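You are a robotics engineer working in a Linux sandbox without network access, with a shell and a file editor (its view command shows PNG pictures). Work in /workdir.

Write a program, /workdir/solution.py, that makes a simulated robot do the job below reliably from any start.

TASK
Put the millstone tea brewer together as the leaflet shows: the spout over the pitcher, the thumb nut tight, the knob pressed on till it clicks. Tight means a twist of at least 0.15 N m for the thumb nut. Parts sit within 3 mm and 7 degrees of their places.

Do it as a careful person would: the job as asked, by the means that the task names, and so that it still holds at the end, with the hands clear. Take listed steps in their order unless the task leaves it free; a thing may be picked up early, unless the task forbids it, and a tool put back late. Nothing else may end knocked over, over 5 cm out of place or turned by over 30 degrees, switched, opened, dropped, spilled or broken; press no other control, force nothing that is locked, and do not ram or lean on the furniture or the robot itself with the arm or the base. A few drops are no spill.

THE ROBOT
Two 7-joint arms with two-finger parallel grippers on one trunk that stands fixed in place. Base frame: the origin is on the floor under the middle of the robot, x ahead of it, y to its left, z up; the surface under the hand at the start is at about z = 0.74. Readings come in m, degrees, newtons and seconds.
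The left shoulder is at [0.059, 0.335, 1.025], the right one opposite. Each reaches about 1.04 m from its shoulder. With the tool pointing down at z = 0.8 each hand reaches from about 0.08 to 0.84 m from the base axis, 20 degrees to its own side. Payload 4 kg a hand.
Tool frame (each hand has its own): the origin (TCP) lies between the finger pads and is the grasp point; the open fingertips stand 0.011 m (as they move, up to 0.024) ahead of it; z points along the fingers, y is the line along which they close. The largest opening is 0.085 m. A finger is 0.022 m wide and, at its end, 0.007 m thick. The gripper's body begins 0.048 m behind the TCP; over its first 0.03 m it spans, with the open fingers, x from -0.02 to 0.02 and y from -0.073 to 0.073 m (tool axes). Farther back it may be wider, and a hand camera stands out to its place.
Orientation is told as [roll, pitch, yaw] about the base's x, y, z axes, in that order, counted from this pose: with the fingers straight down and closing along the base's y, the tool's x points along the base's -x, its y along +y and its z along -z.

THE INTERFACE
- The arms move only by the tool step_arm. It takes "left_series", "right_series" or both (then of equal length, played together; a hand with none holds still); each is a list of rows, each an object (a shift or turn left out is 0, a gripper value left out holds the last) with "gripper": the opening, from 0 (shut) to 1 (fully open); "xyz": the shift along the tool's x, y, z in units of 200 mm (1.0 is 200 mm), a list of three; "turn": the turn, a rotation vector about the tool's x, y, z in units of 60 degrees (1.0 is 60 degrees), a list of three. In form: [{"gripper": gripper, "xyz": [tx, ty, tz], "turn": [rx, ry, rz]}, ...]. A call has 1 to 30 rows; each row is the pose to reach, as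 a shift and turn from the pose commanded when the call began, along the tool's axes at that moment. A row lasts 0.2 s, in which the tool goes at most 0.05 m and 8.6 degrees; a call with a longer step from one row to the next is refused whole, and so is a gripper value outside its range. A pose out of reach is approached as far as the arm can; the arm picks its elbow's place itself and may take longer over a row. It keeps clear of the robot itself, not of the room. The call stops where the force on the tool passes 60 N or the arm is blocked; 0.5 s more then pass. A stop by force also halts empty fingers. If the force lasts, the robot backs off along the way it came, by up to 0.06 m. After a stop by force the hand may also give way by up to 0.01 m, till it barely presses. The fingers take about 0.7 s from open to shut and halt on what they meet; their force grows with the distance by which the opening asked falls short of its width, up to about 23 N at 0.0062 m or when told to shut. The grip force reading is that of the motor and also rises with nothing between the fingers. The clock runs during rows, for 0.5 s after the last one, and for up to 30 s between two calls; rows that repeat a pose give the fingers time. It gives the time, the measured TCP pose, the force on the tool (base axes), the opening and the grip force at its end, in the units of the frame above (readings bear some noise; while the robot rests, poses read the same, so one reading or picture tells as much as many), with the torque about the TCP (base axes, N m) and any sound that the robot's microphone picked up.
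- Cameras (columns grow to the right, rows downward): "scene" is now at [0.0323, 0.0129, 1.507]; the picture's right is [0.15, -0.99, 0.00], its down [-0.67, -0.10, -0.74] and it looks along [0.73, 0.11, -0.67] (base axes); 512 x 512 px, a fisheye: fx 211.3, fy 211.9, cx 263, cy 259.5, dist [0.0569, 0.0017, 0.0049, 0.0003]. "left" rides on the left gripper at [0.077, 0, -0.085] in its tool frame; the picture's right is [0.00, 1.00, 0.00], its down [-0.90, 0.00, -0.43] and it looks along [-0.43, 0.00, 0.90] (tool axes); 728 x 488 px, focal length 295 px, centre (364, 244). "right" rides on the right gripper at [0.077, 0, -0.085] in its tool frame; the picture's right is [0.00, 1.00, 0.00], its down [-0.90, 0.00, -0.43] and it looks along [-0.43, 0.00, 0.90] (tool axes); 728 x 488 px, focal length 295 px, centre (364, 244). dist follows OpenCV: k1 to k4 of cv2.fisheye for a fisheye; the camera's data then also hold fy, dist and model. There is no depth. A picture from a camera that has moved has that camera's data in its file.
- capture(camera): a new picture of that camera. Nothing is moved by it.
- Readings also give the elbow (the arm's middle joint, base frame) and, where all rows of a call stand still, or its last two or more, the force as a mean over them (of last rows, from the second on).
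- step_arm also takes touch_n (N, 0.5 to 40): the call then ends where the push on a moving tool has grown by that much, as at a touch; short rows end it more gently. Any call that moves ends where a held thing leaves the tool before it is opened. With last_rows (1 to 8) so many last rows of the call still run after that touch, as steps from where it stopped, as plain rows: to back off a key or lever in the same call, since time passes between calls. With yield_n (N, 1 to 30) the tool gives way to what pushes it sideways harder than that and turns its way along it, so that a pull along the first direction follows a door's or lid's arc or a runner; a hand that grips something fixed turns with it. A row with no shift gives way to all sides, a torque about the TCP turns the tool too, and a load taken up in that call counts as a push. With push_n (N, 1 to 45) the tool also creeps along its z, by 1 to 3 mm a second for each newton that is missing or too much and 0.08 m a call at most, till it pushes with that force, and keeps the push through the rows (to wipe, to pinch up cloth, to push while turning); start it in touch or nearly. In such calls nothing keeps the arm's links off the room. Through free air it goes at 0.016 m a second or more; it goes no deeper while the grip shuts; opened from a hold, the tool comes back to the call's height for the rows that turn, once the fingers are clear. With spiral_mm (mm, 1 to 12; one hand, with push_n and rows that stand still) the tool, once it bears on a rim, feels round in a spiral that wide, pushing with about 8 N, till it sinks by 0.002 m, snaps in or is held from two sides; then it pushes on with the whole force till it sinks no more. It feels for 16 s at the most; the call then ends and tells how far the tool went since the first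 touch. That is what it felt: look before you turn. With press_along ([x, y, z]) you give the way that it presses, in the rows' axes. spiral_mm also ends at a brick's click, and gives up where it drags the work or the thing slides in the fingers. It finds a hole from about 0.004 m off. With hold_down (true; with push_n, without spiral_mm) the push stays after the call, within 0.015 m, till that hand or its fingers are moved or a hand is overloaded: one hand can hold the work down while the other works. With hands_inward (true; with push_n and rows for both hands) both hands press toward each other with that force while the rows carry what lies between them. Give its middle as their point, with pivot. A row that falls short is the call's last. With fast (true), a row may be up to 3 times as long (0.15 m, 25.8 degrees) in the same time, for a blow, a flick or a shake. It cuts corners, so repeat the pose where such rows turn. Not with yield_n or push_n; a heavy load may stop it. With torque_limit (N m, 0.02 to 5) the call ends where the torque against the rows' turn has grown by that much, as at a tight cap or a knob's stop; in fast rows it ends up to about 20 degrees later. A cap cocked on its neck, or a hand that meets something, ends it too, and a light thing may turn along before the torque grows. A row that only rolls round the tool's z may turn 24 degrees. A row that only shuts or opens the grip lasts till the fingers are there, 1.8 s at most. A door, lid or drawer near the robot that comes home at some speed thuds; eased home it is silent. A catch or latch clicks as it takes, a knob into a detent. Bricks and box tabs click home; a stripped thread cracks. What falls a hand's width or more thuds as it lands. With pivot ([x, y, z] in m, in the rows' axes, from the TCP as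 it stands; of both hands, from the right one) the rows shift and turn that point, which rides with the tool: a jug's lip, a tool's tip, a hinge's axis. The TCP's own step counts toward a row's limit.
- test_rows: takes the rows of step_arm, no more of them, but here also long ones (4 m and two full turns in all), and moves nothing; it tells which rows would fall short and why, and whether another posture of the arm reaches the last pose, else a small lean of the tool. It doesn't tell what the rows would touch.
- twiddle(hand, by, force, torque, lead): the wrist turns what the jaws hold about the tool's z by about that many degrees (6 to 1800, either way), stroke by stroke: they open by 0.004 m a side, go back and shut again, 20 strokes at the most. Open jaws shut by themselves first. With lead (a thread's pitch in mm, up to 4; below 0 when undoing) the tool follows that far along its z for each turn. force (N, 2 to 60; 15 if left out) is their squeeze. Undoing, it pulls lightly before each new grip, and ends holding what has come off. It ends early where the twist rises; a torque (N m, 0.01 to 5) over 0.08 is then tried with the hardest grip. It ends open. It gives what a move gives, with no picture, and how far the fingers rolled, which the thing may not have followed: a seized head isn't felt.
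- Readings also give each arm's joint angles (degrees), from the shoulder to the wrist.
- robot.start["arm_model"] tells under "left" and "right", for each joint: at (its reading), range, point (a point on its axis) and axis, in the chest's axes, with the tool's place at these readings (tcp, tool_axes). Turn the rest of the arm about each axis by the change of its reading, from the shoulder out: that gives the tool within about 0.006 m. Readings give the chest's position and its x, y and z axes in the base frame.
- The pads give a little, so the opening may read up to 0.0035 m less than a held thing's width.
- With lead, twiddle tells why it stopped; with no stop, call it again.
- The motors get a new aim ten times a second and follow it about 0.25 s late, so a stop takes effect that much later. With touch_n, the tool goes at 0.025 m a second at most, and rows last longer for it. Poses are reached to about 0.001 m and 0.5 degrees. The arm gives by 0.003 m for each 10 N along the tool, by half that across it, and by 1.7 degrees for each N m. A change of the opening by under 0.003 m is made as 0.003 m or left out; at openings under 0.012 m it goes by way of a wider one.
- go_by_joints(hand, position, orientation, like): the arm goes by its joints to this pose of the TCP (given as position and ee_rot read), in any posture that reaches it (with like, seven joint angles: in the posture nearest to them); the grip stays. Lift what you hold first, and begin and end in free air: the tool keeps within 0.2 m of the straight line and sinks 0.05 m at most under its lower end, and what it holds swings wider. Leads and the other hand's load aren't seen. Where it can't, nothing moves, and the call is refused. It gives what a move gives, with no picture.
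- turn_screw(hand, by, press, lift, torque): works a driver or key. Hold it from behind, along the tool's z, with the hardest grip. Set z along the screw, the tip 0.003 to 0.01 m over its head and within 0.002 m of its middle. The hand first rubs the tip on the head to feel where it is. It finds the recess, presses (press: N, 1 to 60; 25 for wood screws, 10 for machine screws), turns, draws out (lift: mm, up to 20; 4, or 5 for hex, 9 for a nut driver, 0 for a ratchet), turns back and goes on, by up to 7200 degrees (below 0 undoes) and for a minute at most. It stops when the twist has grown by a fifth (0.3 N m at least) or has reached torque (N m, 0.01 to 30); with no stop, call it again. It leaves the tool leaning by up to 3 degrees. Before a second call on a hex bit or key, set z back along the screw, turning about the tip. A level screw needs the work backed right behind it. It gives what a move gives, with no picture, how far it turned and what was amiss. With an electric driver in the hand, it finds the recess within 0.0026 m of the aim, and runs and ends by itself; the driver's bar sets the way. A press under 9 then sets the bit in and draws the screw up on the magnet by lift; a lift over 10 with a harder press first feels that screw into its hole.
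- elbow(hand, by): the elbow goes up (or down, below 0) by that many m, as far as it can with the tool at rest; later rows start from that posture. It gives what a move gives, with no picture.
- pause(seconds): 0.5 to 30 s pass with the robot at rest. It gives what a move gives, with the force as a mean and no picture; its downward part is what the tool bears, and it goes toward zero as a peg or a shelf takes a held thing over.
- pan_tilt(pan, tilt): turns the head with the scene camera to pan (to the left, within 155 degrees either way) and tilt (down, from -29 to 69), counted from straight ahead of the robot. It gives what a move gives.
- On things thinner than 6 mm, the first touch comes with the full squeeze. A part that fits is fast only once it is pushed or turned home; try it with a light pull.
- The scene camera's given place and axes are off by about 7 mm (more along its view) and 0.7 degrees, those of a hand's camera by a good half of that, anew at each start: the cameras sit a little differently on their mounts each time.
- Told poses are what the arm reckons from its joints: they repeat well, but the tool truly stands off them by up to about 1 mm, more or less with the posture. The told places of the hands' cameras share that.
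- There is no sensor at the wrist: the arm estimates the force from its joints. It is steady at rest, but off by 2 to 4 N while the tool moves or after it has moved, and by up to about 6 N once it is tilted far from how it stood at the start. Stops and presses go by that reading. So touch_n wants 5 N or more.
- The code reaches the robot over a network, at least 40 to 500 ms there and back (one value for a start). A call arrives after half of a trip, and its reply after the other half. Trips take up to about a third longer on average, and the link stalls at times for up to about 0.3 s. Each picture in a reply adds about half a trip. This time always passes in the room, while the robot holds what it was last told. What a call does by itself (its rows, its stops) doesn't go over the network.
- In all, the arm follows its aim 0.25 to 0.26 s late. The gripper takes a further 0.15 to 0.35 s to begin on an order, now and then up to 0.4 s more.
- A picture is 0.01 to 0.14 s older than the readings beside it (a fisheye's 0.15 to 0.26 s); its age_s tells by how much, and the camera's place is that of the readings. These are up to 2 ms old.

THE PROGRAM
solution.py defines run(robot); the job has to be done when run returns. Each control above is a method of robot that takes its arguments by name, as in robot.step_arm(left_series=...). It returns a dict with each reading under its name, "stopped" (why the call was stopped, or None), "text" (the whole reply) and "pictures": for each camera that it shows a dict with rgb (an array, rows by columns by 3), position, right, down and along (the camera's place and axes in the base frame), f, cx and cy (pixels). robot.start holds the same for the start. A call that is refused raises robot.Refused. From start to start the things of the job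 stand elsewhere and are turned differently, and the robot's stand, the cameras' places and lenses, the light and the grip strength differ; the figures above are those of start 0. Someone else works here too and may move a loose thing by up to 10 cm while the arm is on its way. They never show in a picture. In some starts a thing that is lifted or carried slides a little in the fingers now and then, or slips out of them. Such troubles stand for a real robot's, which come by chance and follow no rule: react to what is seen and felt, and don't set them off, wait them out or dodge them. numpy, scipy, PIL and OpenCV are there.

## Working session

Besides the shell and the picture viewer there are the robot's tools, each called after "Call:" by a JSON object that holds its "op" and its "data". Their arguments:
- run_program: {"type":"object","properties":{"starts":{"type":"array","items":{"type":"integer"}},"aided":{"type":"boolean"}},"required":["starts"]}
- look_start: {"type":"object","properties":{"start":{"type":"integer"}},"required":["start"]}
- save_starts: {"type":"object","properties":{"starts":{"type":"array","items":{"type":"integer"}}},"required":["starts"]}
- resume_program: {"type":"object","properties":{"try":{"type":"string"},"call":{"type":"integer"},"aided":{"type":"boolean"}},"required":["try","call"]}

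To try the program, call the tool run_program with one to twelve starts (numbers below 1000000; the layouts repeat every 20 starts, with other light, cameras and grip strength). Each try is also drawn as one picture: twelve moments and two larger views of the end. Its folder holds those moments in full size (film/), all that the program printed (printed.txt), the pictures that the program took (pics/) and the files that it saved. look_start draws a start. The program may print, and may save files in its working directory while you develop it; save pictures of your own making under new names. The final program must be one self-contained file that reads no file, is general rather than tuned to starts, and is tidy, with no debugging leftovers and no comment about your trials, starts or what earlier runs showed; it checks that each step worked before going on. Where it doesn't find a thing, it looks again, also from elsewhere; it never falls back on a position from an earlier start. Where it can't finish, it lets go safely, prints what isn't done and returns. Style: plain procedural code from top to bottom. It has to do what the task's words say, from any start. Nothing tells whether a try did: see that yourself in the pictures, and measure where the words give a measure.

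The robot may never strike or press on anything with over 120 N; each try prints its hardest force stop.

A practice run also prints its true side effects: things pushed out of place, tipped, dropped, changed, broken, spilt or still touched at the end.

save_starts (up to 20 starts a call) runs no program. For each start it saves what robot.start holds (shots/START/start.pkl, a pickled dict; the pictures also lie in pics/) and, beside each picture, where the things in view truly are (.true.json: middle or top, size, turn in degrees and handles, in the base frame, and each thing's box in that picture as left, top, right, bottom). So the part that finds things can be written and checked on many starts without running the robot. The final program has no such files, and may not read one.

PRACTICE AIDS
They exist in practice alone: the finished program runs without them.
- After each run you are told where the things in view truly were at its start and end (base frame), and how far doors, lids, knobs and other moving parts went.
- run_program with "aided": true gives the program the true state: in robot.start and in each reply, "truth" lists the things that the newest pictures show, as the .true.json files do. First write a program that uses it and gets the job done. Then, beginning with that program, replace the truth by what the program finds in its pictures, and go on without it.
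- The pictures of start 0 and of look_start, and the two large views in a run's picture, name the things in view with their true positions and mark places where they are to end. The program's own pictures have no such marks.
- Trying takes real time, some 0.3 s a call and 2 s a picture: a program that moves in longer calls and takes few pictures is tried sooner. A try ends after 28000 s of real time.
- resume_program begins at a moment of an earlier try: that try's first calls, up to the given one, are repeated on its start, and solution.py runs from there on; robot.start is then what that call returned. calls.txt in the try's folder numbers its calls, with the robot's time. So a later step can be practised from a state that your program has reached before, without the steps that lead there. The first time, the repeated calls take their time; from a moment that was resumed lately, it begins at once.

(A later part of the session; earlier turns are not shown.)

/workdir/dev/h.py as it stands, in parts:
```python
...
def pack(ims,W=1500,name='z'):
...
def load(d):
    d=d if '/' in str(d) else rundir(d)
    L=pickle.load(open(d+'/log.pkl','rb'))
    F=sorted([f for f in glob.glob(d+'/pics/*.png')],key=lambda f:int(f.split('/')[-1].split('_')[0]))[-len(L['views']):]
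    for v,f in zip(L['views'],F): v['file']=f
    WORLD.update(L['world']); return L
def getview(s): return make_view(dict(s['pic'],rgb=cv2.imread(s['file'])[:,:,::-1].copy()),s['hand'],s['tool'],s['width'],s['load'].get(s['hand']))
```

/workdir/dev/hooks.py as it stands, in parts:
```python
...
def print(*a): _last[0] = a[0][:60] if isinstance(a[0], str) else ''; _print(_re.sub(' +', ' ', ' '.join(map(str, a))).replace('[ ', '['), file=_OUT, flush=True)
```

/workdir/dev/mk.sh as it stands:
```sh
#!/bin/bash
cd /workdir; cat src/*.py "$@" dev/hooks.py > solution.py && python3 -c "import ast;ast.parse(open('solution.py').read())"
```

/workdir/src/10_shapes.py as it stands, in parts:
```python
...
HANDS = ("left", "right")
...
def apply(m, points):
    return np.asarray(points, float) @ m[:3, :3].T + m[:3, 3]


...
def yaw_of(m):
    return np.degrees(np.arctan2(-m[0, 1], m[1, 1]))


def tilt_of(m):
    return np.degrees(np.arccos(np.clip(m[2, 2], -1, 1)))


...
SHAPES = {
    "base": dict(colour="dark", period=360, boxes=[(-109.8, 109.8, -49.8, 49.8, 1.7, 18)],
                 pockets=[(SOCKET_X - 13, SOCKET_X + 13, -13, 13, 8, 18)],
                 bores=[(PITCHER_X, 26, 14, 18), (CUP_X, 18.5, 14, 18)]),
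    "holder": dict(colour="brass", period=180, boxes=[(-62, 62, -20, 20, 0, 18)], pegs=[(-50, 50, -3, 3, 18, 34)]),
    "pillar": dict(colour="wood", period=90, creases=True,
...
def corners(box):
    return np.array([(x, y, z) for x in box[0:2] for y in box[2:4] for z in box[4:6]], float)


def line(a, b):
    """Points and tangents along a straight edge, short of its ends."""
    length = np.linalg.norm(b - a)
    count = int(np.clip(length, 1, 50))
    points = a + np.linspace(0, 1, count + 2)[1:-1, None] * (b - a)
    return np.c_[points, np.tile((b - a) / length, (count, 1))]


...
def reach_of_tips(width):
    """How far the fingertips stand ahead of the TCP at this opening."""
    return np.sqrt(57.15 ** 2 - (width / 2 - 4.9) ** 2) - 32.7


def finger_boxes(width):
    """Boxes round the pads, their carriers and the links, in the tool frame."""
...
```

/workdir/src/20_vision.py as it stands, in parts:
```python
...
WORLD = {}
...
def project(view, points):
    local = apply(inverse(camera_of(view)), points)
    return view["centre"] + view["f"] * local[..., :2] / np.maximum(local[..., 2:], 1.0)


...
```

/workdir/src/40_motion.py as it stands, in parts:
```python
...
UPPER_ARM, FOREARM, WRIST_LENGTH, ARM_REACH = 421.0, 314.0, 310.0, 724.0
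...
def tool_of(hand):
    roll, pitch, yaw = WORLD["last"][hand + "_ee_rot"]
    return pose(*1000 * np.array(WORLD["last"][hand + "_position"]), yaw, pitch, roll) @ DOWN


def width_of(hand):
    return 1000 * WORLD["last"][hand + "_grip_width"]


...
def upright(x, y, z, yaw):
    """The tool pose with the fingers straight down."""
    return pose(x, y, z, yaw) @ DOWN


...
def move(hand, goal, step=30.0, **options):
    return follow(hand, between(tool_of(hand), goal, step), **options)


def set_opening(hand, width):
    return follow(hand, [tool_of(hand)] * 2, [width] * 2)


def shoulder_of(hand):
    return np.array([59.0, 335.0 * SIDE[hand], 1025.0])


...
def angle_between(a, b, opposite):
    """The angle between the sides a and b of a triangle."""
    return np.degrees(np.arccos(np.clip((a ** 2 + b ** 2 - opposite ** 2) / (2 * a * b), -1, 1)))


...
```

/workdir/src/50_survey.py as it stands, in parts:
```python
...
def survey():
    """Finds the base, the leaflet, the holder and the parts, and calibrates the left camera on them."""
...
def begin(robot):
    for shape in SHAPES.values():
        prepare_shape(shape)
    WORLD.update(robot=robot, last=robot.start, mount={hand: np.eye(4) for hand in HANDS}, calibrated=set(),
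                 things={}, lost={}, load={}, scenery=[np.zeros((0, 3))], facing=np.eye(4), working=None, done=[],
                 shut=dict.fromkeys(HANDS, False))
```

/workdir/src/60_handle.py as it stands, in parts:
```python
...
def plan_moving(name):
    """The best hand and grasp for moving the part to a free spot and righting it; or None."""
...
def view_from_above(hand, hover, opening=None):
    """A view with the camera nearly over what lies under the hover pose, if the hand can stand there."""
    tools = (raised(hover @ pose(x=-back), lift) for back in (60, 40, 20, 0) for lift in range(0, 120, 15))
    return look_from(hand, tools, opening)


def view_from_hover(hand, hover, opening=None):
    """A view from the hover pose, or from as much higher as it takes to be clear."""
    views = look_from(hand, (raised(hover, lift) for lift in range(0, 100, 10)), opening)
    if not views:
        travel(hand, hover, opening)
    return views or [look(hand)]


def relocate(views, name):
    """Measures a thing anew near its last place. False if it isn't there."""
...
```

```bash
cd /workdir && cat src/30_find.py; cat dev/h.py; cat dev/joints.py; ls runs | tail -30; df -h . | tail -1
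```

```text
# ---------------------------------------------------------------- finding things

STANDING, LOOSE = (5, 5, 0.2, 0.05, 0.05, 10), (8, 8, 8, 20, 20, 20)
CELL = 70.0
WORK_AREA = (150, 850, -450, 600)
LEAFLET_LEAN, LEAFLET_RULES, LEAFLET_LENGTH = 17.3, (13, 100, 187, 275), 306

# The level circles (radius, height) by which each part is first picked out.
RINGS = {
    "pillar": [(20.5, 72), (20.9, 11)], "pitcher": [(24.7, 48), (25, 6)], "cup": [(23.5, 27)],
    "bed": [(45.4, 20), (41.9, 20)], "washer": [(14.5, 3), (3.4, 5)], "nut": [(12.9, 11), (3.2, 13)],
    "bowl": [(29.8, 62), (24.7, 61)], "basket": [(28.2, 36), (21, 37)], "lid": [(29, 14)],
    "handle": [(7.2, 47), (6.7, 15)], "knob": [(10, 13)],
}


def plan_edges(views, points):
    """The mean edge field of the views, redrawn from above on a level grid of points."""
    total, count = 0, 0.5
    for view in views:
        pixels = project(view, points)
        free = cv2.erode(sample(view["free"], pixels), np.ones((5, 5)))
        field = edge_field(cv2.GaussianBlur(sample(view["image"], pixels), (0, 0), 0.7))
        total = total + free * field / (np.abs(field) + 2 * sample(view["faint"], pixels) ** 2 + 1e-6)
        count = count + free
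    return (total / count).astype(np.complex64)


def with_lip_found(views, name, where):
    """The pose turned so that the part's lip, if it has one, lies where the rim's edges slant to a point."""
    if "lip" not in SHAPES[name]:
        return where
    points = plan_points((-30, 30, -30, 30), SHAPES[name]["height"], 0.5)
    spots = points @ [1, 1j, 0]
    slant = (plan_edges(views, apply(where, points)) * np.exp(-2j * np.angle(spots))).imag

    def score(yaw):
        off = wrap(np.angle(spots, deg=True) - yaw)
        rim = (np.abs(np.abs(spots) - LIP_RADIUS - lip_bulge(off)) < 2.3) & (np.abs(off) < LIP_SPREAD)
        return (slant * np.tanh(off / 3) * (1 - (off / LIP_SPREAD) ** 2))[rim].sum()

    return where @ pose(yaw=max(sorted(np.arange(-25, 25, 0.5), key=abs), key=score))


def match_edges(field, edges, step):
    """How well level edges (points and tangents) agree with the field, for each place of their origin."""
    half = int(np.abs(edges[:, :2]).max() / step) + 2
    kernel = np.zeros((2 * half + 1, 2 * half + 1), np.complex64)
    col, row = np.round(edges[:, :2] / step).astype(int).T + half
    np.add.at(kernel, (row, col), -(edges[:, 3] + 1j * edges[:, 4]) ** 2 / len(edges))
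    return sum(cv2.filter2D(part(field).copy(), -1, part(kernel).copy(), borderType=cv2.BORDER_CONSTANT)
               for part in (np.real, np.imag))


def peaks(score, count):
    rows, cols = np.nonzero(score >= cv2.dilate(score, np.ones((11, 11))))
    order = np.argsort(-score[rows, cols])[:count]
    return list(zip(rows[order], cols[order]))


def ramp(value, none, full):
    return np.clip((value - none) / (full - none), 0, 1)


def likeness(view, pixels, colour):
    """How well the pixels fit a kind of colour, from 0 to 1, judged against the table's white."""
    r, g, b = np.moveaxis(np.log((sample(view["rgb"], pixels) + 6) / (view["white"] + 6)), -1, 0)
    tint = np.maximum(np.maximum(r, g), b) - np.minimum(np.minimum(r, g), b)
    if colour == "wood":
        return ramp(r - g, 0.1, 0.22) * ramp((r - g) - (g - b), -0.15, 0)
    if colour == "brass":
        return ramp(g - b, 0.15, 0.3) * ramp((g - b) - (r - g), -0.05, 0.08) * ramp(r - g, -0.05, 0.03)
    if colour == "vivid":
        return ramp(tint, 0.25, 0.45)
    shade = {"dark": ramp(g, -0.3, -0.55), "grey": ramp(g, -1.5, -1.0), "white": ramp(g, -0.7, -0.35)}[colour]
    return ramp(tint, 0.45, 0.28) * shade


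def plan_colour(views, points, colour):
    """The share of the views in which each point has that kind of colour."""
    total, count = 0, 0.1
    for view in views:
        pixels = project(view, points)
        free = sample(view["free"], pixels)
        total, count = total + free * likeness(view, pixels, colour), count + free
    return (total / count).astype(np.float32)


def colour_fit(views, name, where):
    hull = SHAPES[name]["hull"][::7]
    points = apply(where, hull + 0.25 * (hull.mean(0) - hull))
    return plan_colour(views, points[None], SHAPES[name]["colour"]).mean()


def belief(views, name, where, others):
    """How sure it is that the thing stands there: about 0.7 where it does, under 0.3 where it doesn't."""
    return support(views, name, where, others) * ramp(colour_fit(views, name, where), 0.05, 0.5)


def turns_of(name, where, step):
    return [where @ pose(yaw=a) for a in np.arange(0, max(SHAPES[name]["period"], 1), step)]


def find_slab(views, name, area):
    """The best pose for the base or the holder, and the belief in it."""
    x0, x1, y0, y1, _, top = SHAPES[name]["boxes"][0]
    points = plan_points(area, TABLE + top, 3.0)
    field = plan_edges(views, points)
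    tint = cv2.blur(plan_colour(views, points, SHAPES[name]["colour"]), (9, 9))
    rim = np.array([(x0, y0, 0), (x1, y0, 0), (x1, y1, 0), (x0, y1, 0)], float)
    yaws, scores = np.arange(0, 180, 3.0), []
    for yaw in yaws:
        c = apply(pose(yaw=yaw), rim)
        scores.append(tint * match_edges(field, np.vstack([line(c[k - 1], c[k]) for k in range(4)]), 3.0))
    found = []
    for cell in peaks(np.max(scores, 0), 3):
        for flip in range(0, SHAPES[name]["period"], 180):
            guess = pose(*points[cell][:2], TABLE, yaws[np.argmax([s[cell] for s in scores])] + flip)
            fits = [refine([view], name, guess, STANDING, {}, reaches=(7, 4, 2)) for view in views]
            found.append((guess, np.mean(sorted(belief([v], name, f, {}) for v, f in zip(views, fits))[-2:])))
    return max(found, key=lambda item: item[1])


def find_leaflet(views, base):
    """The leaflet's plane, from its ruled lines: a pose at its foot with x pointing into it and z up its face."""
    fields = [cv2.GaussianBlur(v["field"][..., None].view(np.float32) * v["free"][..., None], (0, 0), 1.5)
              for v in views]
    rules = np.array([(0, y, z) for z in LEAFLET_RULES for y in np.linspace(-160, 160, 24)])
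    best, best_score = None, -1.0
    for yaw in np.arange(-80, 80.1, 1.0):
        facing = pose(*base[:3, 3], yaw)
        planes = [facing @ pose(x=x, pitch=LEAFLET_LEAN) for x in np.arange(70, 300, 3.0)]
        points, total, count = np.array([apply(plane, rules) for plane in planes]), 0, 40
        for view, field in zip(views, fields):
            pixels = project(view, points)
            along = unit(project(view, points + facing[:3, 1]) - pixels) @ [1, -1j]
            paper = likeness(view, project(view, points - 6 * planes[0][:3, 2]), "white")
            total = total - (paper * (sample(field, pixels) @ [1, 1j] * along ** 2).real).sum(1)
            count = count + sample(view["free"], pixels).sum(1)
        if (total / count).max() > best_score:
            best, best_score = planes[(total / count).argmax()], (total / count).max()
    return best, best_score


def resting_heights(name, x, y):
    """The heights at which a loose part may rest there."""
    things, heights = WORLD["things"], [TABLE]
    u, v, _ = apply(inverse(things["base"]), [x, y, TABLE])
    if abs(u) < 110 and abs(v) < 50:
        sunk = any(np.hypot(u - centre, v) < r + 2 - SHAPES[name]["radius"] for centre, r, *_ in SHAPES["base"]["bores"])
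        heights = [TABLE + (14 if sunk else 18)]
    if "holder" in things and in_box(*apply(inverse(things["holder"]), [x, y, TABLE + 1]), SHAPES["holder"]["bounds"]):
        heights = [TABLE + 18, TABLE + 26]
    return heights


def candidates(views, name, area, others):
    """Places in the area where the part may stand upright, each with the belief in it."""
    found = []
    for level in (0, 16, 26) if SHAPES[name]["radius"] < 15 else (0, 17):
        score = 0
        for radius, z in RINGS[name]:
            points = plan_points(area, TABLE + level + z, 2.0)
            tint = cv2.blur(plan_colour(views, points, SHAPES[name]["colour"]), (7, 7))
            score = score + match_edges(plan_edges(views, points), circle(radius, 0), 2.0) * tint
        cells = [c for c in peaks(score, 30)
                 if any(abs(z - TABLE - level) < 4 for z in resting_heights(name, *points[c][:2]))]
        for cell in cells[:5]:
            z = min(resting_heights(name, *points[cell][:2]), key=lambda h: abs(h - TABLE - level))
            found.append((score[cell], pose(*points[cell][:2], z)))
    found.sort(key=lambda item: -item[0])
    fits = []
    for score, guess in found[:5]:
        if score > 0.5 * found[0][0]:
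            where = search(views, name, [guess], level_grid(4, 1), others)
            where = search(views, name, turns_of(name, where, 6), np.zeros((1, 3)), {})
            where = with_lip_found(views, name, refine(views, name, where, STANDING, others, reaches=(2.5, 1.5)))
            fits.append((where, belief(views, name, where, others)))
    return fits


def overlaps(name, where, things):
    return any(apart(where, place) < RINGS[name][0][0] + RINGS[other][0][0] - 4
               for other, place in things.items() if other != name and other in RINGS)


def find_parts(views, names, area):
    """Enters those of the named parts that the views show, the surest first."""
    things = WORLD["things"]
    for name in names:
        things.pop(name, None)
    found = [(sure, name, where) for name in names for where, sure in candidates(views, name, area, things)]
    for sure, name, where in sorted(found, key=lambda item: -item[0]):
        if sure > 0.4 and name not in things and not overlaps(name, where, things):
            things[name] = where


def unexplained(view, things, softness):
    """The view with a softened field of those edges that the known things don't account for."""
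    known = np.zeros(view["free"].shape, np.uint8)
    for name, where in things.items():
        col, row = np.round(project(view, outline(view, name, where, things)[0])).astype(int).T
        known[row, col] = 1
    field = (view["field"] * view["free"] * (1 - cv2.dilate(known, np.ones((3, 3)))))[..., None].view(np.float32)
    field = cv2.GaussianBlur(field, (0, 0), softness) - 0.6 * cv2.GaussianBlur(field, (0, 0), 10)
    return dict(view, field=field.view(np.complex64)[..., 0])


def attitudes(name, step):
    """The ways a part may lie, each with its middle at the origin and its lip, spout or lug to the side."""
    return [pose(yaw=yaw, roll=tilt) @ pose(z=-SHAPES[name]["height"] / 2) for tilt in range(0, 181, step)
            for yaw in np.linspace(0, 360, int(360 / step * np.sin(np.radians(tilt))) + 1, endpoint=False)]


def is_sunk(name, where, things, play):
    """Whether a part at that pose would reach into the table or into other things by more than the play."""
    points = apply(where, SHAPES[name]["hull"][::5])
    points += play * unit(points.mean(0) - points) + [0, 0, play / 2]
    return points[:, 2].min() < TABLE or any(in_solid(SHAPES[other], apply(inverse(place), points)).mean() > 0.04
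                                             for other, place in things.items() if apart(where, place) < 170)


def sightings(views, name, centre, top):
    """Scores and poses for a part with its middle in the cell round the centre, resting no higher than top."""
    middles = centre + cube_grid(CELL / 2, 2.5)[None]
    views = [v for v in views if np.linalg.norm(camera_of(v)[:3, 3] - centre) < 450
             and sample(v["free"], project(v, middles)).mean() > 0.3]
    if len(views) < 2:
        return []
    tint = plan_colour(views, middles, SHAPES[name]["colour"])
    middles = middles[(tint > 0.3) & (apply(inverse(WORLD["leaflet"]), middles)[..., 0] < -6)]
    window, found = plan_points((-120, 121, -120, 121), 0, 2.0)[..., :2], []
    fields = [sample(v["field"], project(v, centre) + window) for v in views]
    for attitude in attitudes(name, 15):
        foot = middles[:, 2] + apply(attitude, SHAPES[name]["hull"])[:, 2].min()
        spots, score = middles[(foot > TABLE - 5) & (foot < top + 4)], 0
        if len(spots):
            for view, field in zip(views, fields):
                points, normals = outline(view, name, pose(*centre) @ attitude, None)
                tangents = np.sqrt(balanced(normals))[:, None] * normals @ [[0, 0, 1], [0, -1, 0]]
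                match = match_edges(field, np.c_[project(view, points) - project(view, centre), tangents], 2.0)
                score = score + sample(match, (project(view, spots[None]) - project(view, centre)) / 2 + 60)[0]
            found.append((score.max() / (len(views) + 0.5), pose(*spots[score.argmax()]) @ attitude))
    found.sort(key=lambda item: -item[0])
    return [item for item in found[:30] if not is_sunk(name, item[1], WORLD["things"], 5)][:10]


def settled(name, where):
    """The pose near by in which the part rests on a level surface, if there is one; else the pose as it is."""
    middle, hinge = middle_of(name, where), unit(np.cross([0, 0, 1], where[:3, 2]))
    tilts = np.round(tilt_of(where)) - tilt_of(where) + np.arange(-7, 7.1, 0.5)
    poses = [nudged(middle, np.r_[0, 0, 0, tilt * hinge]) @ inverse(middle) @ where for tilt in tilts]
    feet = [apply(m, SHAPES[name]["hull"])[:, 2].min() for m in poses]
    best = np.argmax(feet)
    for level in TABLE, *resting_heights(name, *middle[:2, 3]):
        if 0 < best < len(tilts) - 1 and abs(feet[best] - level) < 2.2:
            return raised(poses[best], level - feet[best])
    return where


def find_fallen(views, name, area, sure):
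    """Enters a part that may lie in any way and on anything, if the views show it."""
    things, found = WORLD["things"], []
    things.pop(name, None)
    strange, cloud = [unexplained(view, things, max(1.2, RINGS[name][0][0] / 14)) for view in views], obstacles(things)
    for x, y, _ in plan_points(area, 0, CELL).reshape(-1, 3) + CELL / 2:
        near = (np.abs(cloud[:, :2] - [x, y]).max(1) < CELL / 2 + 25) & (cloud[:, 2] < TABLE + 175)
        top = cloud[near, 2].max(initial=TABLE)
        for z in np.arange(TABLE, top + 30, CELL):
            found += sightings(strange, name, np.array([x, y, z + CELL / 2]), top)

    def worth(where):
        fresh = ramp(belief(strange, name, where, things), 0.05, 0.25)
        return exactness(views, name, where, things) * fresh * (not is_sunk(name, where, things, 3))

    def best_of(guesses):
        fits = sorted((refine(views, name, guess, LOOSE, things, reaches=(5, 3)) for guess in guesses), key=worth)
        spun = [search(views, name, turns_of(name, fit, 4), np.zeros((1, 3)), things, 0.2) for fit in fits[-6:]]
        return max((refine(views, name, guess, LOOSE, things) for guess in spun), key=worth)

    if found:
        where = best_of(guess for _, guess in sorted(found, key=lambda item: -item[0])[:30])
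        height = SHAPES[name]["height"]
        flipped = [where @ pose(z=z, pitch=180) for z in np.arange(height - 21, height + 22, 3)]
        turned = [search(views, name, [middle_of(name, where) @ turn], cube_grid(4, 2), things)
                  for turn in attitudes(name, 45)]
        where = best_of([where] + flipped + turned)
        dbg('fallen', name, where, worth(where), belief(strange, name, where, things))
        if worth(where) > sure:
            things[name] = settled(name, where)
import glob,pickle,time,sys
for f in sorted(glob.glob('/workdir/src/*.py')): exec(compile(open(f).read(),f,'exec'))
np.set_printoptions(suppress=True,linewidth=200,precision=2)
for s in SHAPES.values(): prepare_shape(s)
WORLD['mount']={h:np.eye(4) for h in HANDS}
def truth_poses(T):
    out={}
    for t in T or []:
        n=t['name'].split()[-1]
        if t['name'] in('carton leaflet',) or 'size' not in t or n not in list(SHAPES)+['leaflet']: continue
        out[n]=pose(t['centre'][0]*1000,t['centre'][1]*1000,t['foot_top_z'][0]*1000,t['yaw'])@pose(x=-{'bed':12.4,'bowl':11.5}.get(n,0))
    return out
def shot_view(s):
    m=np.eye(4); m[:3,:3]=s['pose'][1]; m[:3,3]=s['pose'][0]*1000
    return make_view(s['pic'],s['hand'],m,s['width']*1000)
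def overlay(view,things,others={},k=3,size=None,pad=12):
    O=[(n,)+outline(view,n,w,{**others,**things}) for n,w in things.items()]
    px=np.vstack([project(view,apply(w,SHAPES[n]['hull'])) for n,w in things.items()])
    lo=np.clip(px.min(0)-pad,0,[700,460]).astype(int); hi=np.clip(px.max(0)+pad,lo+20,[728,488]).astype(int)
    if size: k=size/max(hi-lo)
    m=cv2.resize((255*(view['rgb'][lo[1]:hi[1],lo[0]:hi[0],::-1]/255)**.75).astype('u1'),None,fx=k,fy=k,interpolation=cv2.INTER_CUBIC)
    for n,P,N in O:
        if not len(P): continue
        p=project(view,P); a=agreement(view,p[None],N)[0]
        for q,g in zip(p,a): cv2.circle(m,tuple(np.round(((q-lo+.5)*k-.5)*8).astype(int).tolist()),6 if k>1.5 else 1,(0,255,0) if g>.4 else (0,0,255),-1,cv2.LINE_8,3)
    return m[::-1,::-1].copy()
def pack(ims,W=1500,name='z'):
    rows=[[]]
    for m in ims:
        if sum(q.shape[1] for q in rows[-1])+m.shape[1]>W: rows.append([])
        rows[-1].append(m)
    out=[]
    for r in rows:
        o=np.zeros((max(q.shape[0] for q in r),W,3),'u1'); x=0
        for q in r: o[:q.shape[0],x:x+q.shape[1]]=q; x+=q.shape[1]
        out.append(o)
    cv2.imwrite(f'/workdir/pics/{name}.png',np.vstack(out))
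def dbg(*a): print(*[np.r_[x[:3, 3], yaw_of(x), tilt_of(x)] if getattr(x, 'shape', 0) == (4, 4) else round(float(x), 2) if isinstance(x, (float, np.floating)) else x for x in a])
def rundir(k): return glob.glob(f'/workdir/runs/{int(k):03d}_*')[0]
def load(d):
    d=d if '/' in str(d) else rundir(d)
    L=pickle.load(open(d+'/log.pkl','rb'))
    F=sorted([f for f in glob.glob(d+'/pics/*.png')],key=lambda f:int(f.split('/')[-1].split('_')[0]))[-len(L['views']):]
    for v,f in zip(L['views'],F): v['file']=f
    WORLD.update(L['world']); return L
def getview(s): return make_view(dict(s['pic'],rgb=cv2.imread(s['file'])[:,:,::-1].copy()),s['hand'],s['tool'],s['width'],s['load'].get(s['hand']))
import sys,pickle
L=pickle.load(open(sys.argv[1]+'/log.pkl','rb')); h=sys.argv[2]; last=None
for n,c,a,r in L['calls']:
    if int(sys.argv[3])<=n<=int(sys.argv[4]) and c!='pause':
        s=([round(1000*x) for x in r[h+'_position']],round(r[h+'_ee_rot'][2]),[round(x) for x in r[h+'_joint angles']],[round(1000*x) for x in r[h+'_elbow']])
        if last is None or max(abs(p-q) for p,q in zip(s[2],last))>8: print(n,*s); last=s[2]
017_start2
017_start3
017_start4
017_start7
017_start8
018_start12
019_start21
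019_start22
019_start23
019_start24
019_start27
019_start28
019_start29
019_start30
019_start33
019_start35
019_start36
019_start38
020_start20
020_start25
020_start26
020_start31
020_start32
020_start34
020_start37
020_start39
020_start41
020_start48
020_start50
020_start61
/dev/vda        252G  4.3G   77G   6% /
```

```bash
cd /workdir && python3 dev/joints.py runs/020_start34 left 0 110; python3 - <<'E'
import pickle,glob
S=pickle.load(open(glob.glob('/workdir/shots/*/start.pkl')[0],'rb'))
import pprint; pprint.pprint(S['arm_model']['left'],width=200); pprint.pprint([j['range'] for j in S['arm_model']['right']['joints']] if 'joints' in S['arm_model']['right'] else None)
E
```

```text
1 [376, -3, 1070] 0 [43, 21, -4, 77, 2, 83, 132] [171, 233, 1419]
12 [450, 201, 1090] 4 [19, 13, 1, 83, 0, 84, 158] [154, 303, 1434]
16 [400, 0, 1090] -22 [39, 23, -8, 70, 3, 88, 155] [189, 232, 1413]
20 [372, 198, 930] -2 [24, 13, 1, 116, 0, 52, 159] [148, 298, 1435]
24 [369, 12, 930] -19 [41, 25, -7, 97, 3, 58, 150] [198, 218, 1406]
28 [371, -202, 929] 2 [59, 48, -2, 55, 2, 77, 118] [225, 67, 1309]
32 [386, -186, 930] 84 [65, 47, 17, 58, -13, 77, 46] [196, 53, 1311]
36 [327, -37, 930] 165 [80, 29, 40, 96, -21, 62, -19] [102, 124, 1390]
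40 [355, 124, 930] -119 [83, 24, 65, 114, -26, 58, -66] [91, 156, 1407]
44 [451, -25, 870] 169 [62, 42, 36, 85, -27, 61, -10] [198, 80, 1334]
48 [509, -36, 805] 169 [73, 46, 34, 110, -31, 2, -13] [156, 39, 1313]
59 [306, -207, 789] 139 [71, 45, -6, 109, -80, -23, 52] [160, 50, 1323]
65 [307, -207, 809] 139 [71, 42, -5, 108, -88, -22, 61] [155, 64, 1336]
67 [193, -27, 876] 139 [34, 33, -52, 112, -146, -51, 118] [250, 212, 1381]
71 [239, -65, 875] 139 [34, 38, -49, 102, -146, -56, 124] [279, 193, 1357]
82 [370, 108, 858] 140 [0, 36, -51, 113, -143, -50, 148] [300, 336, 1370]
86 [416, 70, 858] 140 [4, 41, -50, 102, -142, -55, 150] [334, 316, 1344]
100 [369, 108, 888] 141 [-3, 32, -55, 112, -147, -53, 150] [280, 348, 1383]
{'at': [-5.93, 28.37, -39.19, 77.67, 17.76, 80.14, 147.01],
 'axis': [[0.0, 0.0, -1.0], [-0.1033, 0.9947, 0.0], [0.4726, 0.0491, 0.8799], [0.4729, 0.8284, -0.3002], [0.8274, -0.5347, -0.1719], [0.5428, 0.8399, 0.0004], [-0.0002, 0.0006, -1.0]],
 'point': [[0.06, 0.33, -0.1284], [0.0594, 0.3353, 0.0], [0.1582, 0.352, 0.1851], [0.2546, 0.357, 0.3722], [0.424, 0.2403, 0.3382], [0.5116, 0.1835, 0.32], [0.5115, 0.1835, 0.1526]],
 'range': [[-175.0, 175.0], [-126.0, 126.0], [-175.0, 175.0], [2.0, 145.0], [-175.0, 175.0], [-117.0, 117.0], [-175.0, 175.0]],
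 'slides': [False, False, False, False, False, False, False],
 'tcp': [0.5114, 0.1836, 0.0105],
 'tool_axes': [[-1.0, -0.002, 0.0002], [-0.002, 1.0, 0.0006], [-0.0002, 0.0006, -1.0]]}
None
```

```bash
cd /workdir && python3 - <<'E'
import pickle,glob,numpy as np
np.set_printoptions(suppress=True,precision=0,linewidth=200)
for d in sorted(glob.glob('runs/019_*')+glob.glob('runs/020_*')):
    try: L=pickle.load(open(d+'/log.pkl','rb'))
    except Exception as e: continue
    s=d[5:]
    for h in('left','right'):
        J=np.array([r[h+'_joint angles'] for n,c,a,r in L['calls']])
        s+=' | '+' '.join('%4d..%-4d'%(a,b) for a,b in zip(J.min(0),J.max(0))) if h=='left' else ' | R j5 %d..%d j6 %d..%d'%(J[:,4].min(),J[:,4].max(),J[:,5].min(),J[:,5].max())
    print(s)
E
```

```text
019_start21 |  -38..49      3..62    -57..14     36..135    -6..44     16..90    -88..167  | R j5 17..35 j6 70..89
019_start22 |  -66..37     10..65    -95..11     47..134    -8..52     19..100  -113..134  | R j5 -1..11 j6 67..85
019_start23 |  -67..51      8..55    -48..37     51..140   -26..34     10..89   -105..152  | R j5 11..28 j6 68..87
019_start24 |  -54..67     11..58    -49..53     49..133   -33..34     18..89   -105..168  | R j5 -5..7 j6 67..83
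019_start27 |  -67..39     -2..54    -68..11     68..143    -2..42     12..94   -108..150  | R j5 -3..10 j6 67..84
019_start28 |  -60..59      2..64    -83..16     23..143   -17..50      9..98   -107..171  | R j5 5..24 j6 68..86
019_start29 |  -61..117     5..61    -60..67     49..143   -52..40     11..89   -107..153  | R j5 12..21 j6 69..86
019_start30 |  -62..56     15..70    -55..27     23..96    -15..43     44..94   -106..156  | R j5 -1..43 j6 41..92
019_start33 |  -20..53      9..50    -44..43     64..141   -20..21      9..90    -87..151  | R j5 -15..43 j6 8..95
019_start35 |  -42..60      4..53    -58..35     66..140   -28..41     10..89   -110..152  | R j5 4..22 j6 68..86
019_start36 |  -63..43     13..62    -58..54     25..129   -48..41     18..96   -103..160  | R j5 0..18 j6 68..89
019_start38 |  -99..107    11..68    -98..52     51..143   -24..88      9..95   -174..153  | R j5 -25..24 j6 23..90
020_start20 |  -65..35      8..63    -51..42     38..122   -39..33     23..91   -141..150  | R j5 0..20 j6 56..89
020_start25 |  -45..45      8..60    -67..33     40..132   -30..44     18..94   -144..161  | R j5 0..21 j6 57..89
020_start26 |  -66..61      8..64    -97..47     34..128   -43..64     23..89   -129..164  | R j5 -37..14 j6 21..89
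020_start31 |  -45..50      8..64    -76..29     48..134    -4..46     19..97   -105..146  | R j5 -1..12 j6 56..84
020_start32 |   -5..60    -30..68    -55..90     27..143   -15..43      9..90   -104..149  | R j5 8..30 j6 57..87
020_start34 |  -17..83     12..80   -120..65     41..126  -156..3    -118..87    -66..175  | R j5 -18..2 j6 57..83
020_start37 |  -72..90      8..64    -53..47     32..126   -17..43     -1..90   -105..171  | R j5 0..13 j6 57..83
020_start39 |  -57..92      8..60    -53..74     40..136   -37..32    -10..91   -110..155  | R j5 0..19 j6 56..87
020_start41 |  -78..63    -30..61    -68..88     37..131    -8..44     19..91   -113..146  | R j5 -7..38 j6 54..87
020_start48 |  -40..64      5..64    -60..48     36..143   -48..40     12..92   -112..149  | R j5 6..26 j6 57..87
020_start50 |  -92..65      8..71    -53..34     31..115   -28..37     35..92   -107..150  | R j5 1..45 j6 42..93
020_start61 |  -77..43    -27..63    -69..90     36..131     0..47     21..95   -113..141  | R j5 -18..24 j6 54..84
```

```bash
cd /workdir && cat > dev/t28.py <<'E'
exec(open('/workdir/dev/h.py').read())
def bend_of(hand,tool):
    to_wrist = apply(tool, [0, 0, -WRIST_LENGTH]) - shoulder_of(hand)
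    span = np.linalg.norm(to_wrist)
    return np.degrees(np.arccos(to_wrist @ tool[:3, 2] / span)) - angle_between(span, FOREARM, UPPER_ARM), span
for d in sorted(glob.glob('runs/019_*')+glob.glob('runs/020_*')):
    L=pickle.load(open(d+'/log.pkl','rb')); out=[]; diff=[]
    for n,c,a,r in L['calls']:
        WORLD['last']=r
        for h in HANDS:
            t=tool_of(h); b,s=bend_of(h,t); j=r[h+'_joint angles']; diff.append(j[5]-b)
            if b<12 and c!='pause': out.append((round(b),n,h[0],round(j[4]),round(j[5]),round(s),round(180-tilt_of(t))))
    print(d[5:],round(min(diff),1),sorted(out)[:2],len(out))
E
python3 dev/t28.py; grep -n "no hand\|fallen\|slipped\|MARK" runs/020_start26/dbg.txt | cut -c1-200
```

```text
019_start21 -0.7 [] 0
019_start22 -0.2 [] 0
019_start23 -0.6 [(10, 180, 'l', -4, 10, 269, 0), (11, 179, 'l', -4, 11, 271, 0)] 3
019_start24 -0.6 [] 0
019_start27 -0.2 [] 0
019_start28 -0.3 [(10, 185, 'l', -17, 10, 265, 0), (10, 186, 'l', -17, 10, 264, 0)] 3
019_start29 -0.7 [(7, 369, 'l', -52, 11, 259, 0), (7, 370, 'l', -52, 11, 259, 0)] 7
019_start30 -1.4 [] 0
019_start33 -1.0 [(9, 187, 'l', 6, 9, 264, 0), (9, 188, 'l', 6, 9, 264, 0)] 6
019_start35 -0.8 [(11, 187, 'l', 9, 11, 273, 0), (11, 188, 'l', 9, 10, 272, 0)] 3
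019_start36 -0.6 [] 0
019_start38 -1.6 [(1, 444, 'l', 88, 16, 264, 35), (1, 445, 'l', 88, 12, 263, 35)] 10
020_start20 -0.5 [] 0
020_start25 -0.5 [] 0
020_start26 -1.3 [] 0
020_start31 -0.4 [] 0
020_start32 -0.7 [(10, 233, 'l', -16, 10, 268, 0), (10, 234, 'l', -16, 10, 267, 0)] 3
020_start34 -181.1 [(-3, 63, 'l', -75, -23, 442, 35), (-3, 64, 'l', -75, -23, 443, 35)] 11
020_start37 -1.1 [(-1, 85, 'l', -10, -1, 356, 35), (-1, 86, 'l', -10, -2, 358, 35)] 11
020_start39 -0.5 [(-10, 74, 'l', -1, -10, 405, 35), (-10, 75, 'l', -1, -10, 405, 35)] 6
020_start41 -1.3 [] 0
020_start48 -0.3 [(10, 267, 'l', -48, 15, 267, 0), (10, 268, 'l', -48, 15, 267, 0)] 3
020_start50 -1.1 [] 0
020_start61 -0.9 [] 0
1:#42 v8 MARK pillar 58.8
14:#80 v16 MARK pitcher 126.6
23:#117 v24 MARK cup 173.2
32:#154 v32 MARK bed 218.1
42:#193 v40 MARK washer 270.7
51:#230 v48 MARK nut 312.3
55:the nut slipped from the fingers; trying again
56:#281 v59 fallen nut [426.6 239.5 753.3 -5. 179.8] 0.72 0.65
57:no hand can take the nut from where it is; trying again
58:#314 v67 fallen nut [426.6 239.6 753.3 -3.5 179.7] 0.74 0.65
59:no hand can take the nut from where it is; trying again
60:#347 v75 fallen nut [426.7 239.4 739.9 -5.3 0.3] 0.72 0.66
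65:the nut slipped from the fingers; trying again
66:#421 v92 fallen nut [404.8 292.8 753.8 -134.2 179.5] 0.73 0.64
67:no hand can take the nut from where it is; trying again
68:#454 v100 fallen nut [404.8 292.8 739.8 -2.7 0.1] 0.72 0.65
93:#520 v112 MARK bowl 917.2
97:the bowl slipped from the fingers; trying again
99:#598 v129 fallen bowl [511.1 -130.2 740.6 -61.3 0.1] 0.6 0.35
108:#635 v137 MARK basket 1114.2
117:#672 v145 MARK lid 1160.0
126:#709 v153 MARK handle 1204.6
136:#746 v161 MARK knob 1251.0
```

```bash
cd /workdir && grep -n "fallen\|slipped" runs/020_start34/dbg.txt | cut -c1-160 | head -5; cat > dev/t29.py <<'E'
exec(open('/workdir/dev/h.py').read())
L=load('runs/020_start34'); 
ks=[k for k,s in enumerate(L['views']) if 'look_over' in s['tag'] and 'bed' in s['done']][:8]
ims=[]
for k in ks[5:7]:
    s=L['views'][k]; v=getview(s); m=cv2.imread(s['file'])
    for box in finger_boxes(s['width'])[:2]:
        p=project(v,apply(s['tool'],corners(box))).astype(int)
        for i in range(8):
            for b in(1,2,4):
                if not i&b: cv2.line(m,tuple(p[i].tolist()),tuple(p[i|b].tolist()),(0,0,255),1)
    ims.append(m)
pack(ims)
E
python3 dev/t29.py; ls runs/020_start34 runs/020_start34/film
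```

```text
215:the washer slipped from the fingers; trying again
240:#445 v51 fallen washer [432.2 91.2 828.2 84.7 0.6] 0.8 0.63
385:#605 v55 fallen washer [432.3 91.2 828.5 -61. 1.1] 0.78 0.63
410:#641 v58 fallen washer [432. 91.1 828.5 -136.1 1.1] 0.8 0.62
461:#698 v60 fallen washer [432. 90.9 828.9 -25.4 4.4] 0.79 0.61
runs/020_start34:
calls.txt
dbg.txt
film
film.png
log.pkl
pics
printed.txt
solution.py

runs/020_start34/film:
00_0s.png
01_38s.png
02_85s.png
03_124s.png
04_175s.png
05_244s.png
06_303s.png
07_438s.png
08_652s.png
09_885s.png
10_981s.png
11_1148s.png
```

View /workdir/pics/z.png

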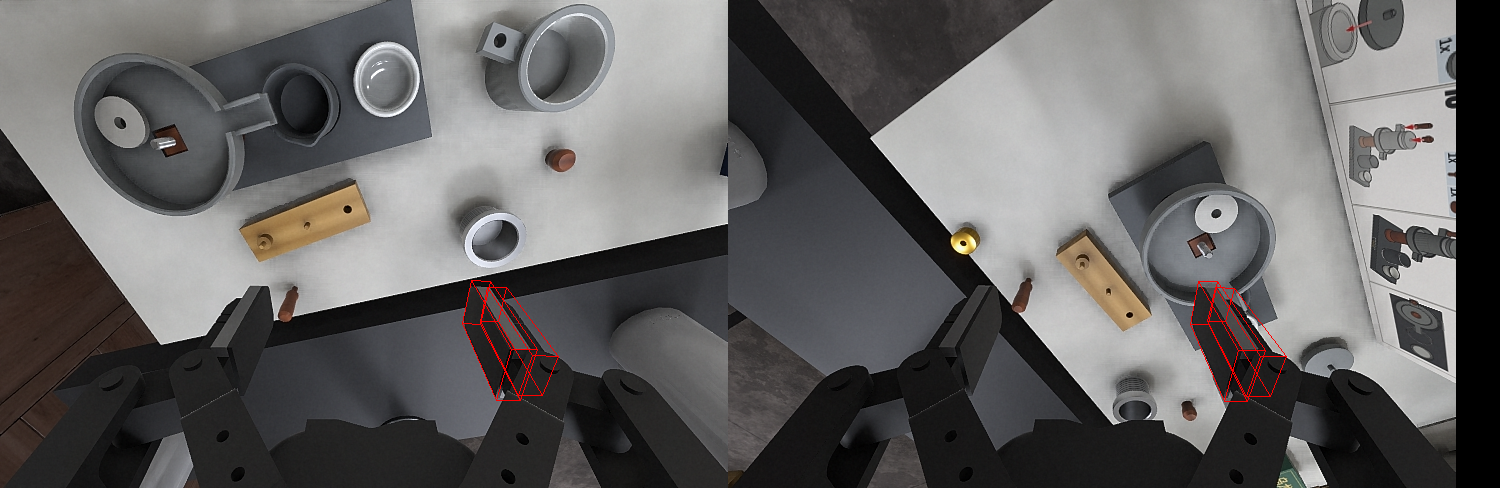

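```bash
cd /workdir && cat > dev/t29.py <<'E'
exec(open('/workdir/dev/h.py').read())
m=cv2.imread('pics/z.png'); g=lambda a:(255*(a/255)**.5).astype('u1')
a=cv2.resize(g(m[270:420,140:300]),None,fx=3,fy=3,interpolation=cv2.INTER_CUBIC)
b=cv2.resize(g(m[270:420,440:600]),None,fx=3,fy=3,interpolation=cv2.INTER_CUBIC)
f=cv2.imread('runs/020_start34/film/02_85s.png'); print(f.shape)
pack([a,b,cv2.resize(g(f),None,fx=520/f.shape[1],fy=520/f.shape[1]),g(cv2.imread('start0/pics/000_right.png')),g(cv2.imread('start0/pics/000_left.png'))],name='z2')
E
python3 dev/t29.py
```

```text
(400, 640, 3)
```

View /workdir/pics/z2.png

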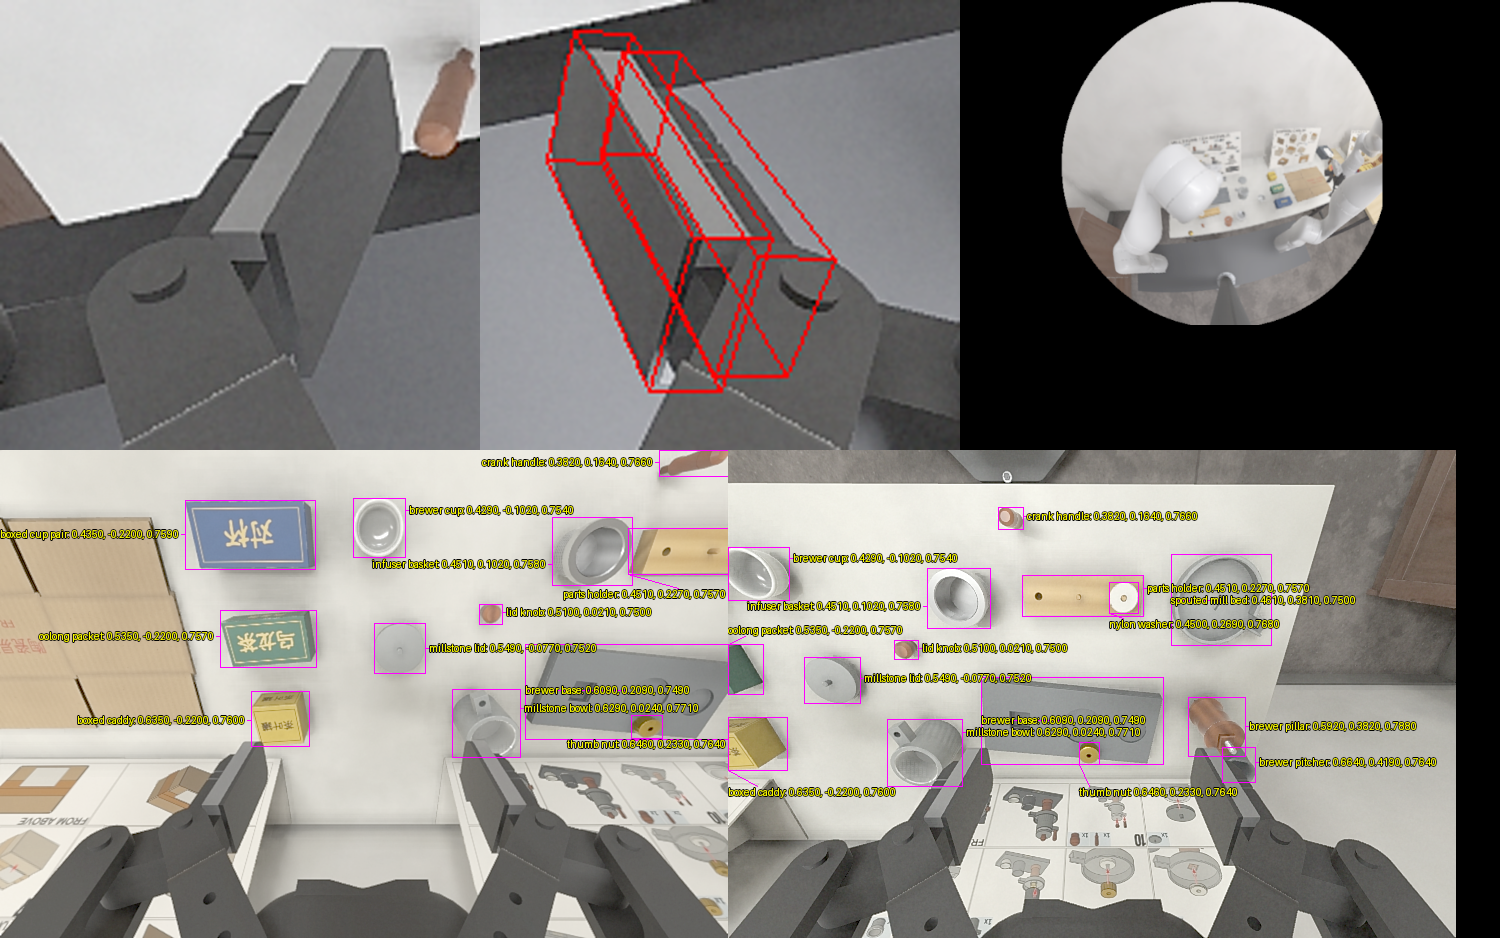

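```bash
cd /workdir && cp -r src /tmp/src_020 && cp /tmp/main.py /tmp/main_drop.py; cat > /tmp/main.py <<'E'


def run(robot):
    begin(robot); survey(); WORLD.update({"failed": []})
    for name, depths in ("bed", (2, 7, 12.5)), ("bowl", (3, 8, 13, 18, 23, 28)):
        hand, grasp = plan_moving(name)
        w = WORLD["things"][name]; top = w[2, 3] + SHAPES[name]["height"]; yaw = yaw_of(w @ grasp)
        small, big = (40, 65) if name == "bed" else (3, 24)
        hover = upright(*w[:2, 3], top + 50, yaw)
        views = view_from_above(hand, hover, small) + view_from_hover(hand, hover, small)
        relocate(views, name); w = WORLD["things"][name]
        for d in depths:
            r = move(hand, upright(*w[:2, 3], top - d + reach_of_tips(big), yaw), 5, touch_n=7)
            set_opening(hand, big + 10); r2 = set_opening(hand, big + 10)
            _print(name, d, r["stopped"], width_of(hand), r2[hand + "_grip_force"], r2[hand + "_wrist_force"])
            set_opening(hand, small)
        move(hand, hover)
E
dev/mk.sh /tmp/main.py
```

```text
(no output)
```

Call:
{"op": "run_program", "data": {"starts": [0], "aided": true}}

```text
start 0: the program ran to its end; ended at 140 s after 95 calls; force stops 0; side effects: none; picture: runs/021_start0/film.png
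truly, at the start (base frame, m): brewer base middle [0.609, 0.209, 0.749], turned 84.0 degrees; brewer pillar middle [0.592, 0.382, 0.788], turned -86.0 degrees; brewer pitcher middle [0.664, 0.419, 0.764], turned -160.0 degrees; brewer cup middle [0.429, -0.102, 0.754], turned -57.0 degrees; spouted mill bed middle [0.461, 0.381, 0.75], turned 63.0 degrees; nylon washer middle [0.45, 0.269, 0.768], turned 90.0 degrees; millstone bowl middle [0.629, 0.024, 0.771], turned -159.0 degrees; crank handle middle [0.382, 0.164, 0.766], turned -123.0 degrees; infuser basket middle [0.451, 0.102, 0.758], turned 68.0 degrees; millstone lid middle [0.549, -0.077, 0.752], turned 84.0 degrees; thumb nut middle [0.646, 0.233, 0.764], turned -99.0 degrees; lid knob middle [0.51, 0.021, 0.75], turned 69.0 degrees; parts holder middle [0.451, 0.227, 0.757], turned -90.0 degrees; oolong packet middle [0.535, -0.22, 0.757], turned -86.0 degrees; boxed cup pair middle [0.435, -0.22, 0.759], turned -90.0 degrees; boxed caddy middle [0.635, -0.22, 0.76], turned -86.0 degrees
truly, at the end (base frame, m): brewer base middle [0.609, 0.209, 0.749], turned 84.0 degrees; brewer pillar middle [0.592, 0.382, 0.788], turned -86.0 degrees; brewer pitcher middle [0.664, 0.419, 0.764], turned -160.0 degrees; brewer cup middle [0.429, -0.102, 0.754], turned -57.0 degrees; spouted mill bed middle [0.477, 0.374, 0.75], turned 64.0 degrees; millstone bowl middle [0.63, 0.024, 0.771], turned -159.0 degrees; infuser basket middle [0.451, 0.102, 0.758], turned 68.0 degrees; millstone lid middle [0.549, -0.077, 0.752], turned 84.0 degrees; thumb nut middle [0.646, 0.233, 0.764], turned -99.0 degrees; lid knob middle [0.51, 0.021, 0.75], turned 69.0 degrees; brewer leaflet middle [0.775, 0.205, 0.886],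 turned -90.0 degrees; boxed caddy middle [0.635, -0.22, 0.76], turned -86.0 degrees; oolong packet middle [0.535, -0.22, 0.757], turned -86.0 degrees; parts holder middle [0.451, 0.227, 0.757], turned -90.0 degrees; shipping carton back bottom flap middle [0.451, -0.565, 0.751], turned to 0.0 degrees (shut 90.0, open 0.0); boxed cup pair middle [0.435, -0.22, 0.759], turned -90.0 degrees
truly, parts that move: shipping carton back bottom flap turns from 90 (shut) to 0 (open) degrees: 0 at the start, 0 to 0 on the way, 0 at the end; shipping carton front bottom flap turns from 90 (shut) to 0 (open) degrees: 0 at the start, 0 to 0 on the way, 0 at the end; shipping carton back wall turns from 90 (shut) to 0 (open) degrees: 178 at the start, 178 to 178 on the way, 178 at the end; shipping carton left bottom flap turns from 90 (shut) to 0 (open) degrees: 0 at the start, 0 to 0 on the way, 0 at the end
bed 2 None 75.2 0.0 [0.7, -0.8, 0.8]
bed 7 stopped in row 3 (left hand): the force on the tool changed by as much as was asked; the commanded pose now lies on the row's line, as far along as the tool got 75.5 0.1 [1.4, -1.0, 0.0]
bed 12.5 stopped in row 2 (left hand): the force on the tool changed by as much as was asked; the commanded pose now lies on the row's line, as far along as the tool got 75.5 0.0 [1.3, -1.1, 0.0]
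bowl 3 None 33.9 0.0 [0.1, -0.3, -1.6]
bowl 8 None 33.6 0.0 [2.0, 0.7, 2.1]
bowl 13 None 35.5 0.1 [0.6, 0.0, -0.5]
bowl 18 None 33.6 0.1 [0.9, 0.4, -0.4]
bowl 23 None 34.9 0.0 [1.1, -0.6, -1.2]
bowl 28 None 32.0 0.1 [1.0, -0.4, -0.3]
real 139 cpu 31 done 0 #70 v12 JUDGE pillar [-10.3 236.6  -8. ] y10 t0; pitcher [ 53.3 194.1 -14. ] y-154 t0; cup [-188.4 -390.6  -14. ] y-0 t0; bed [-130.7  217.5  -82. ] y-20 t0
```

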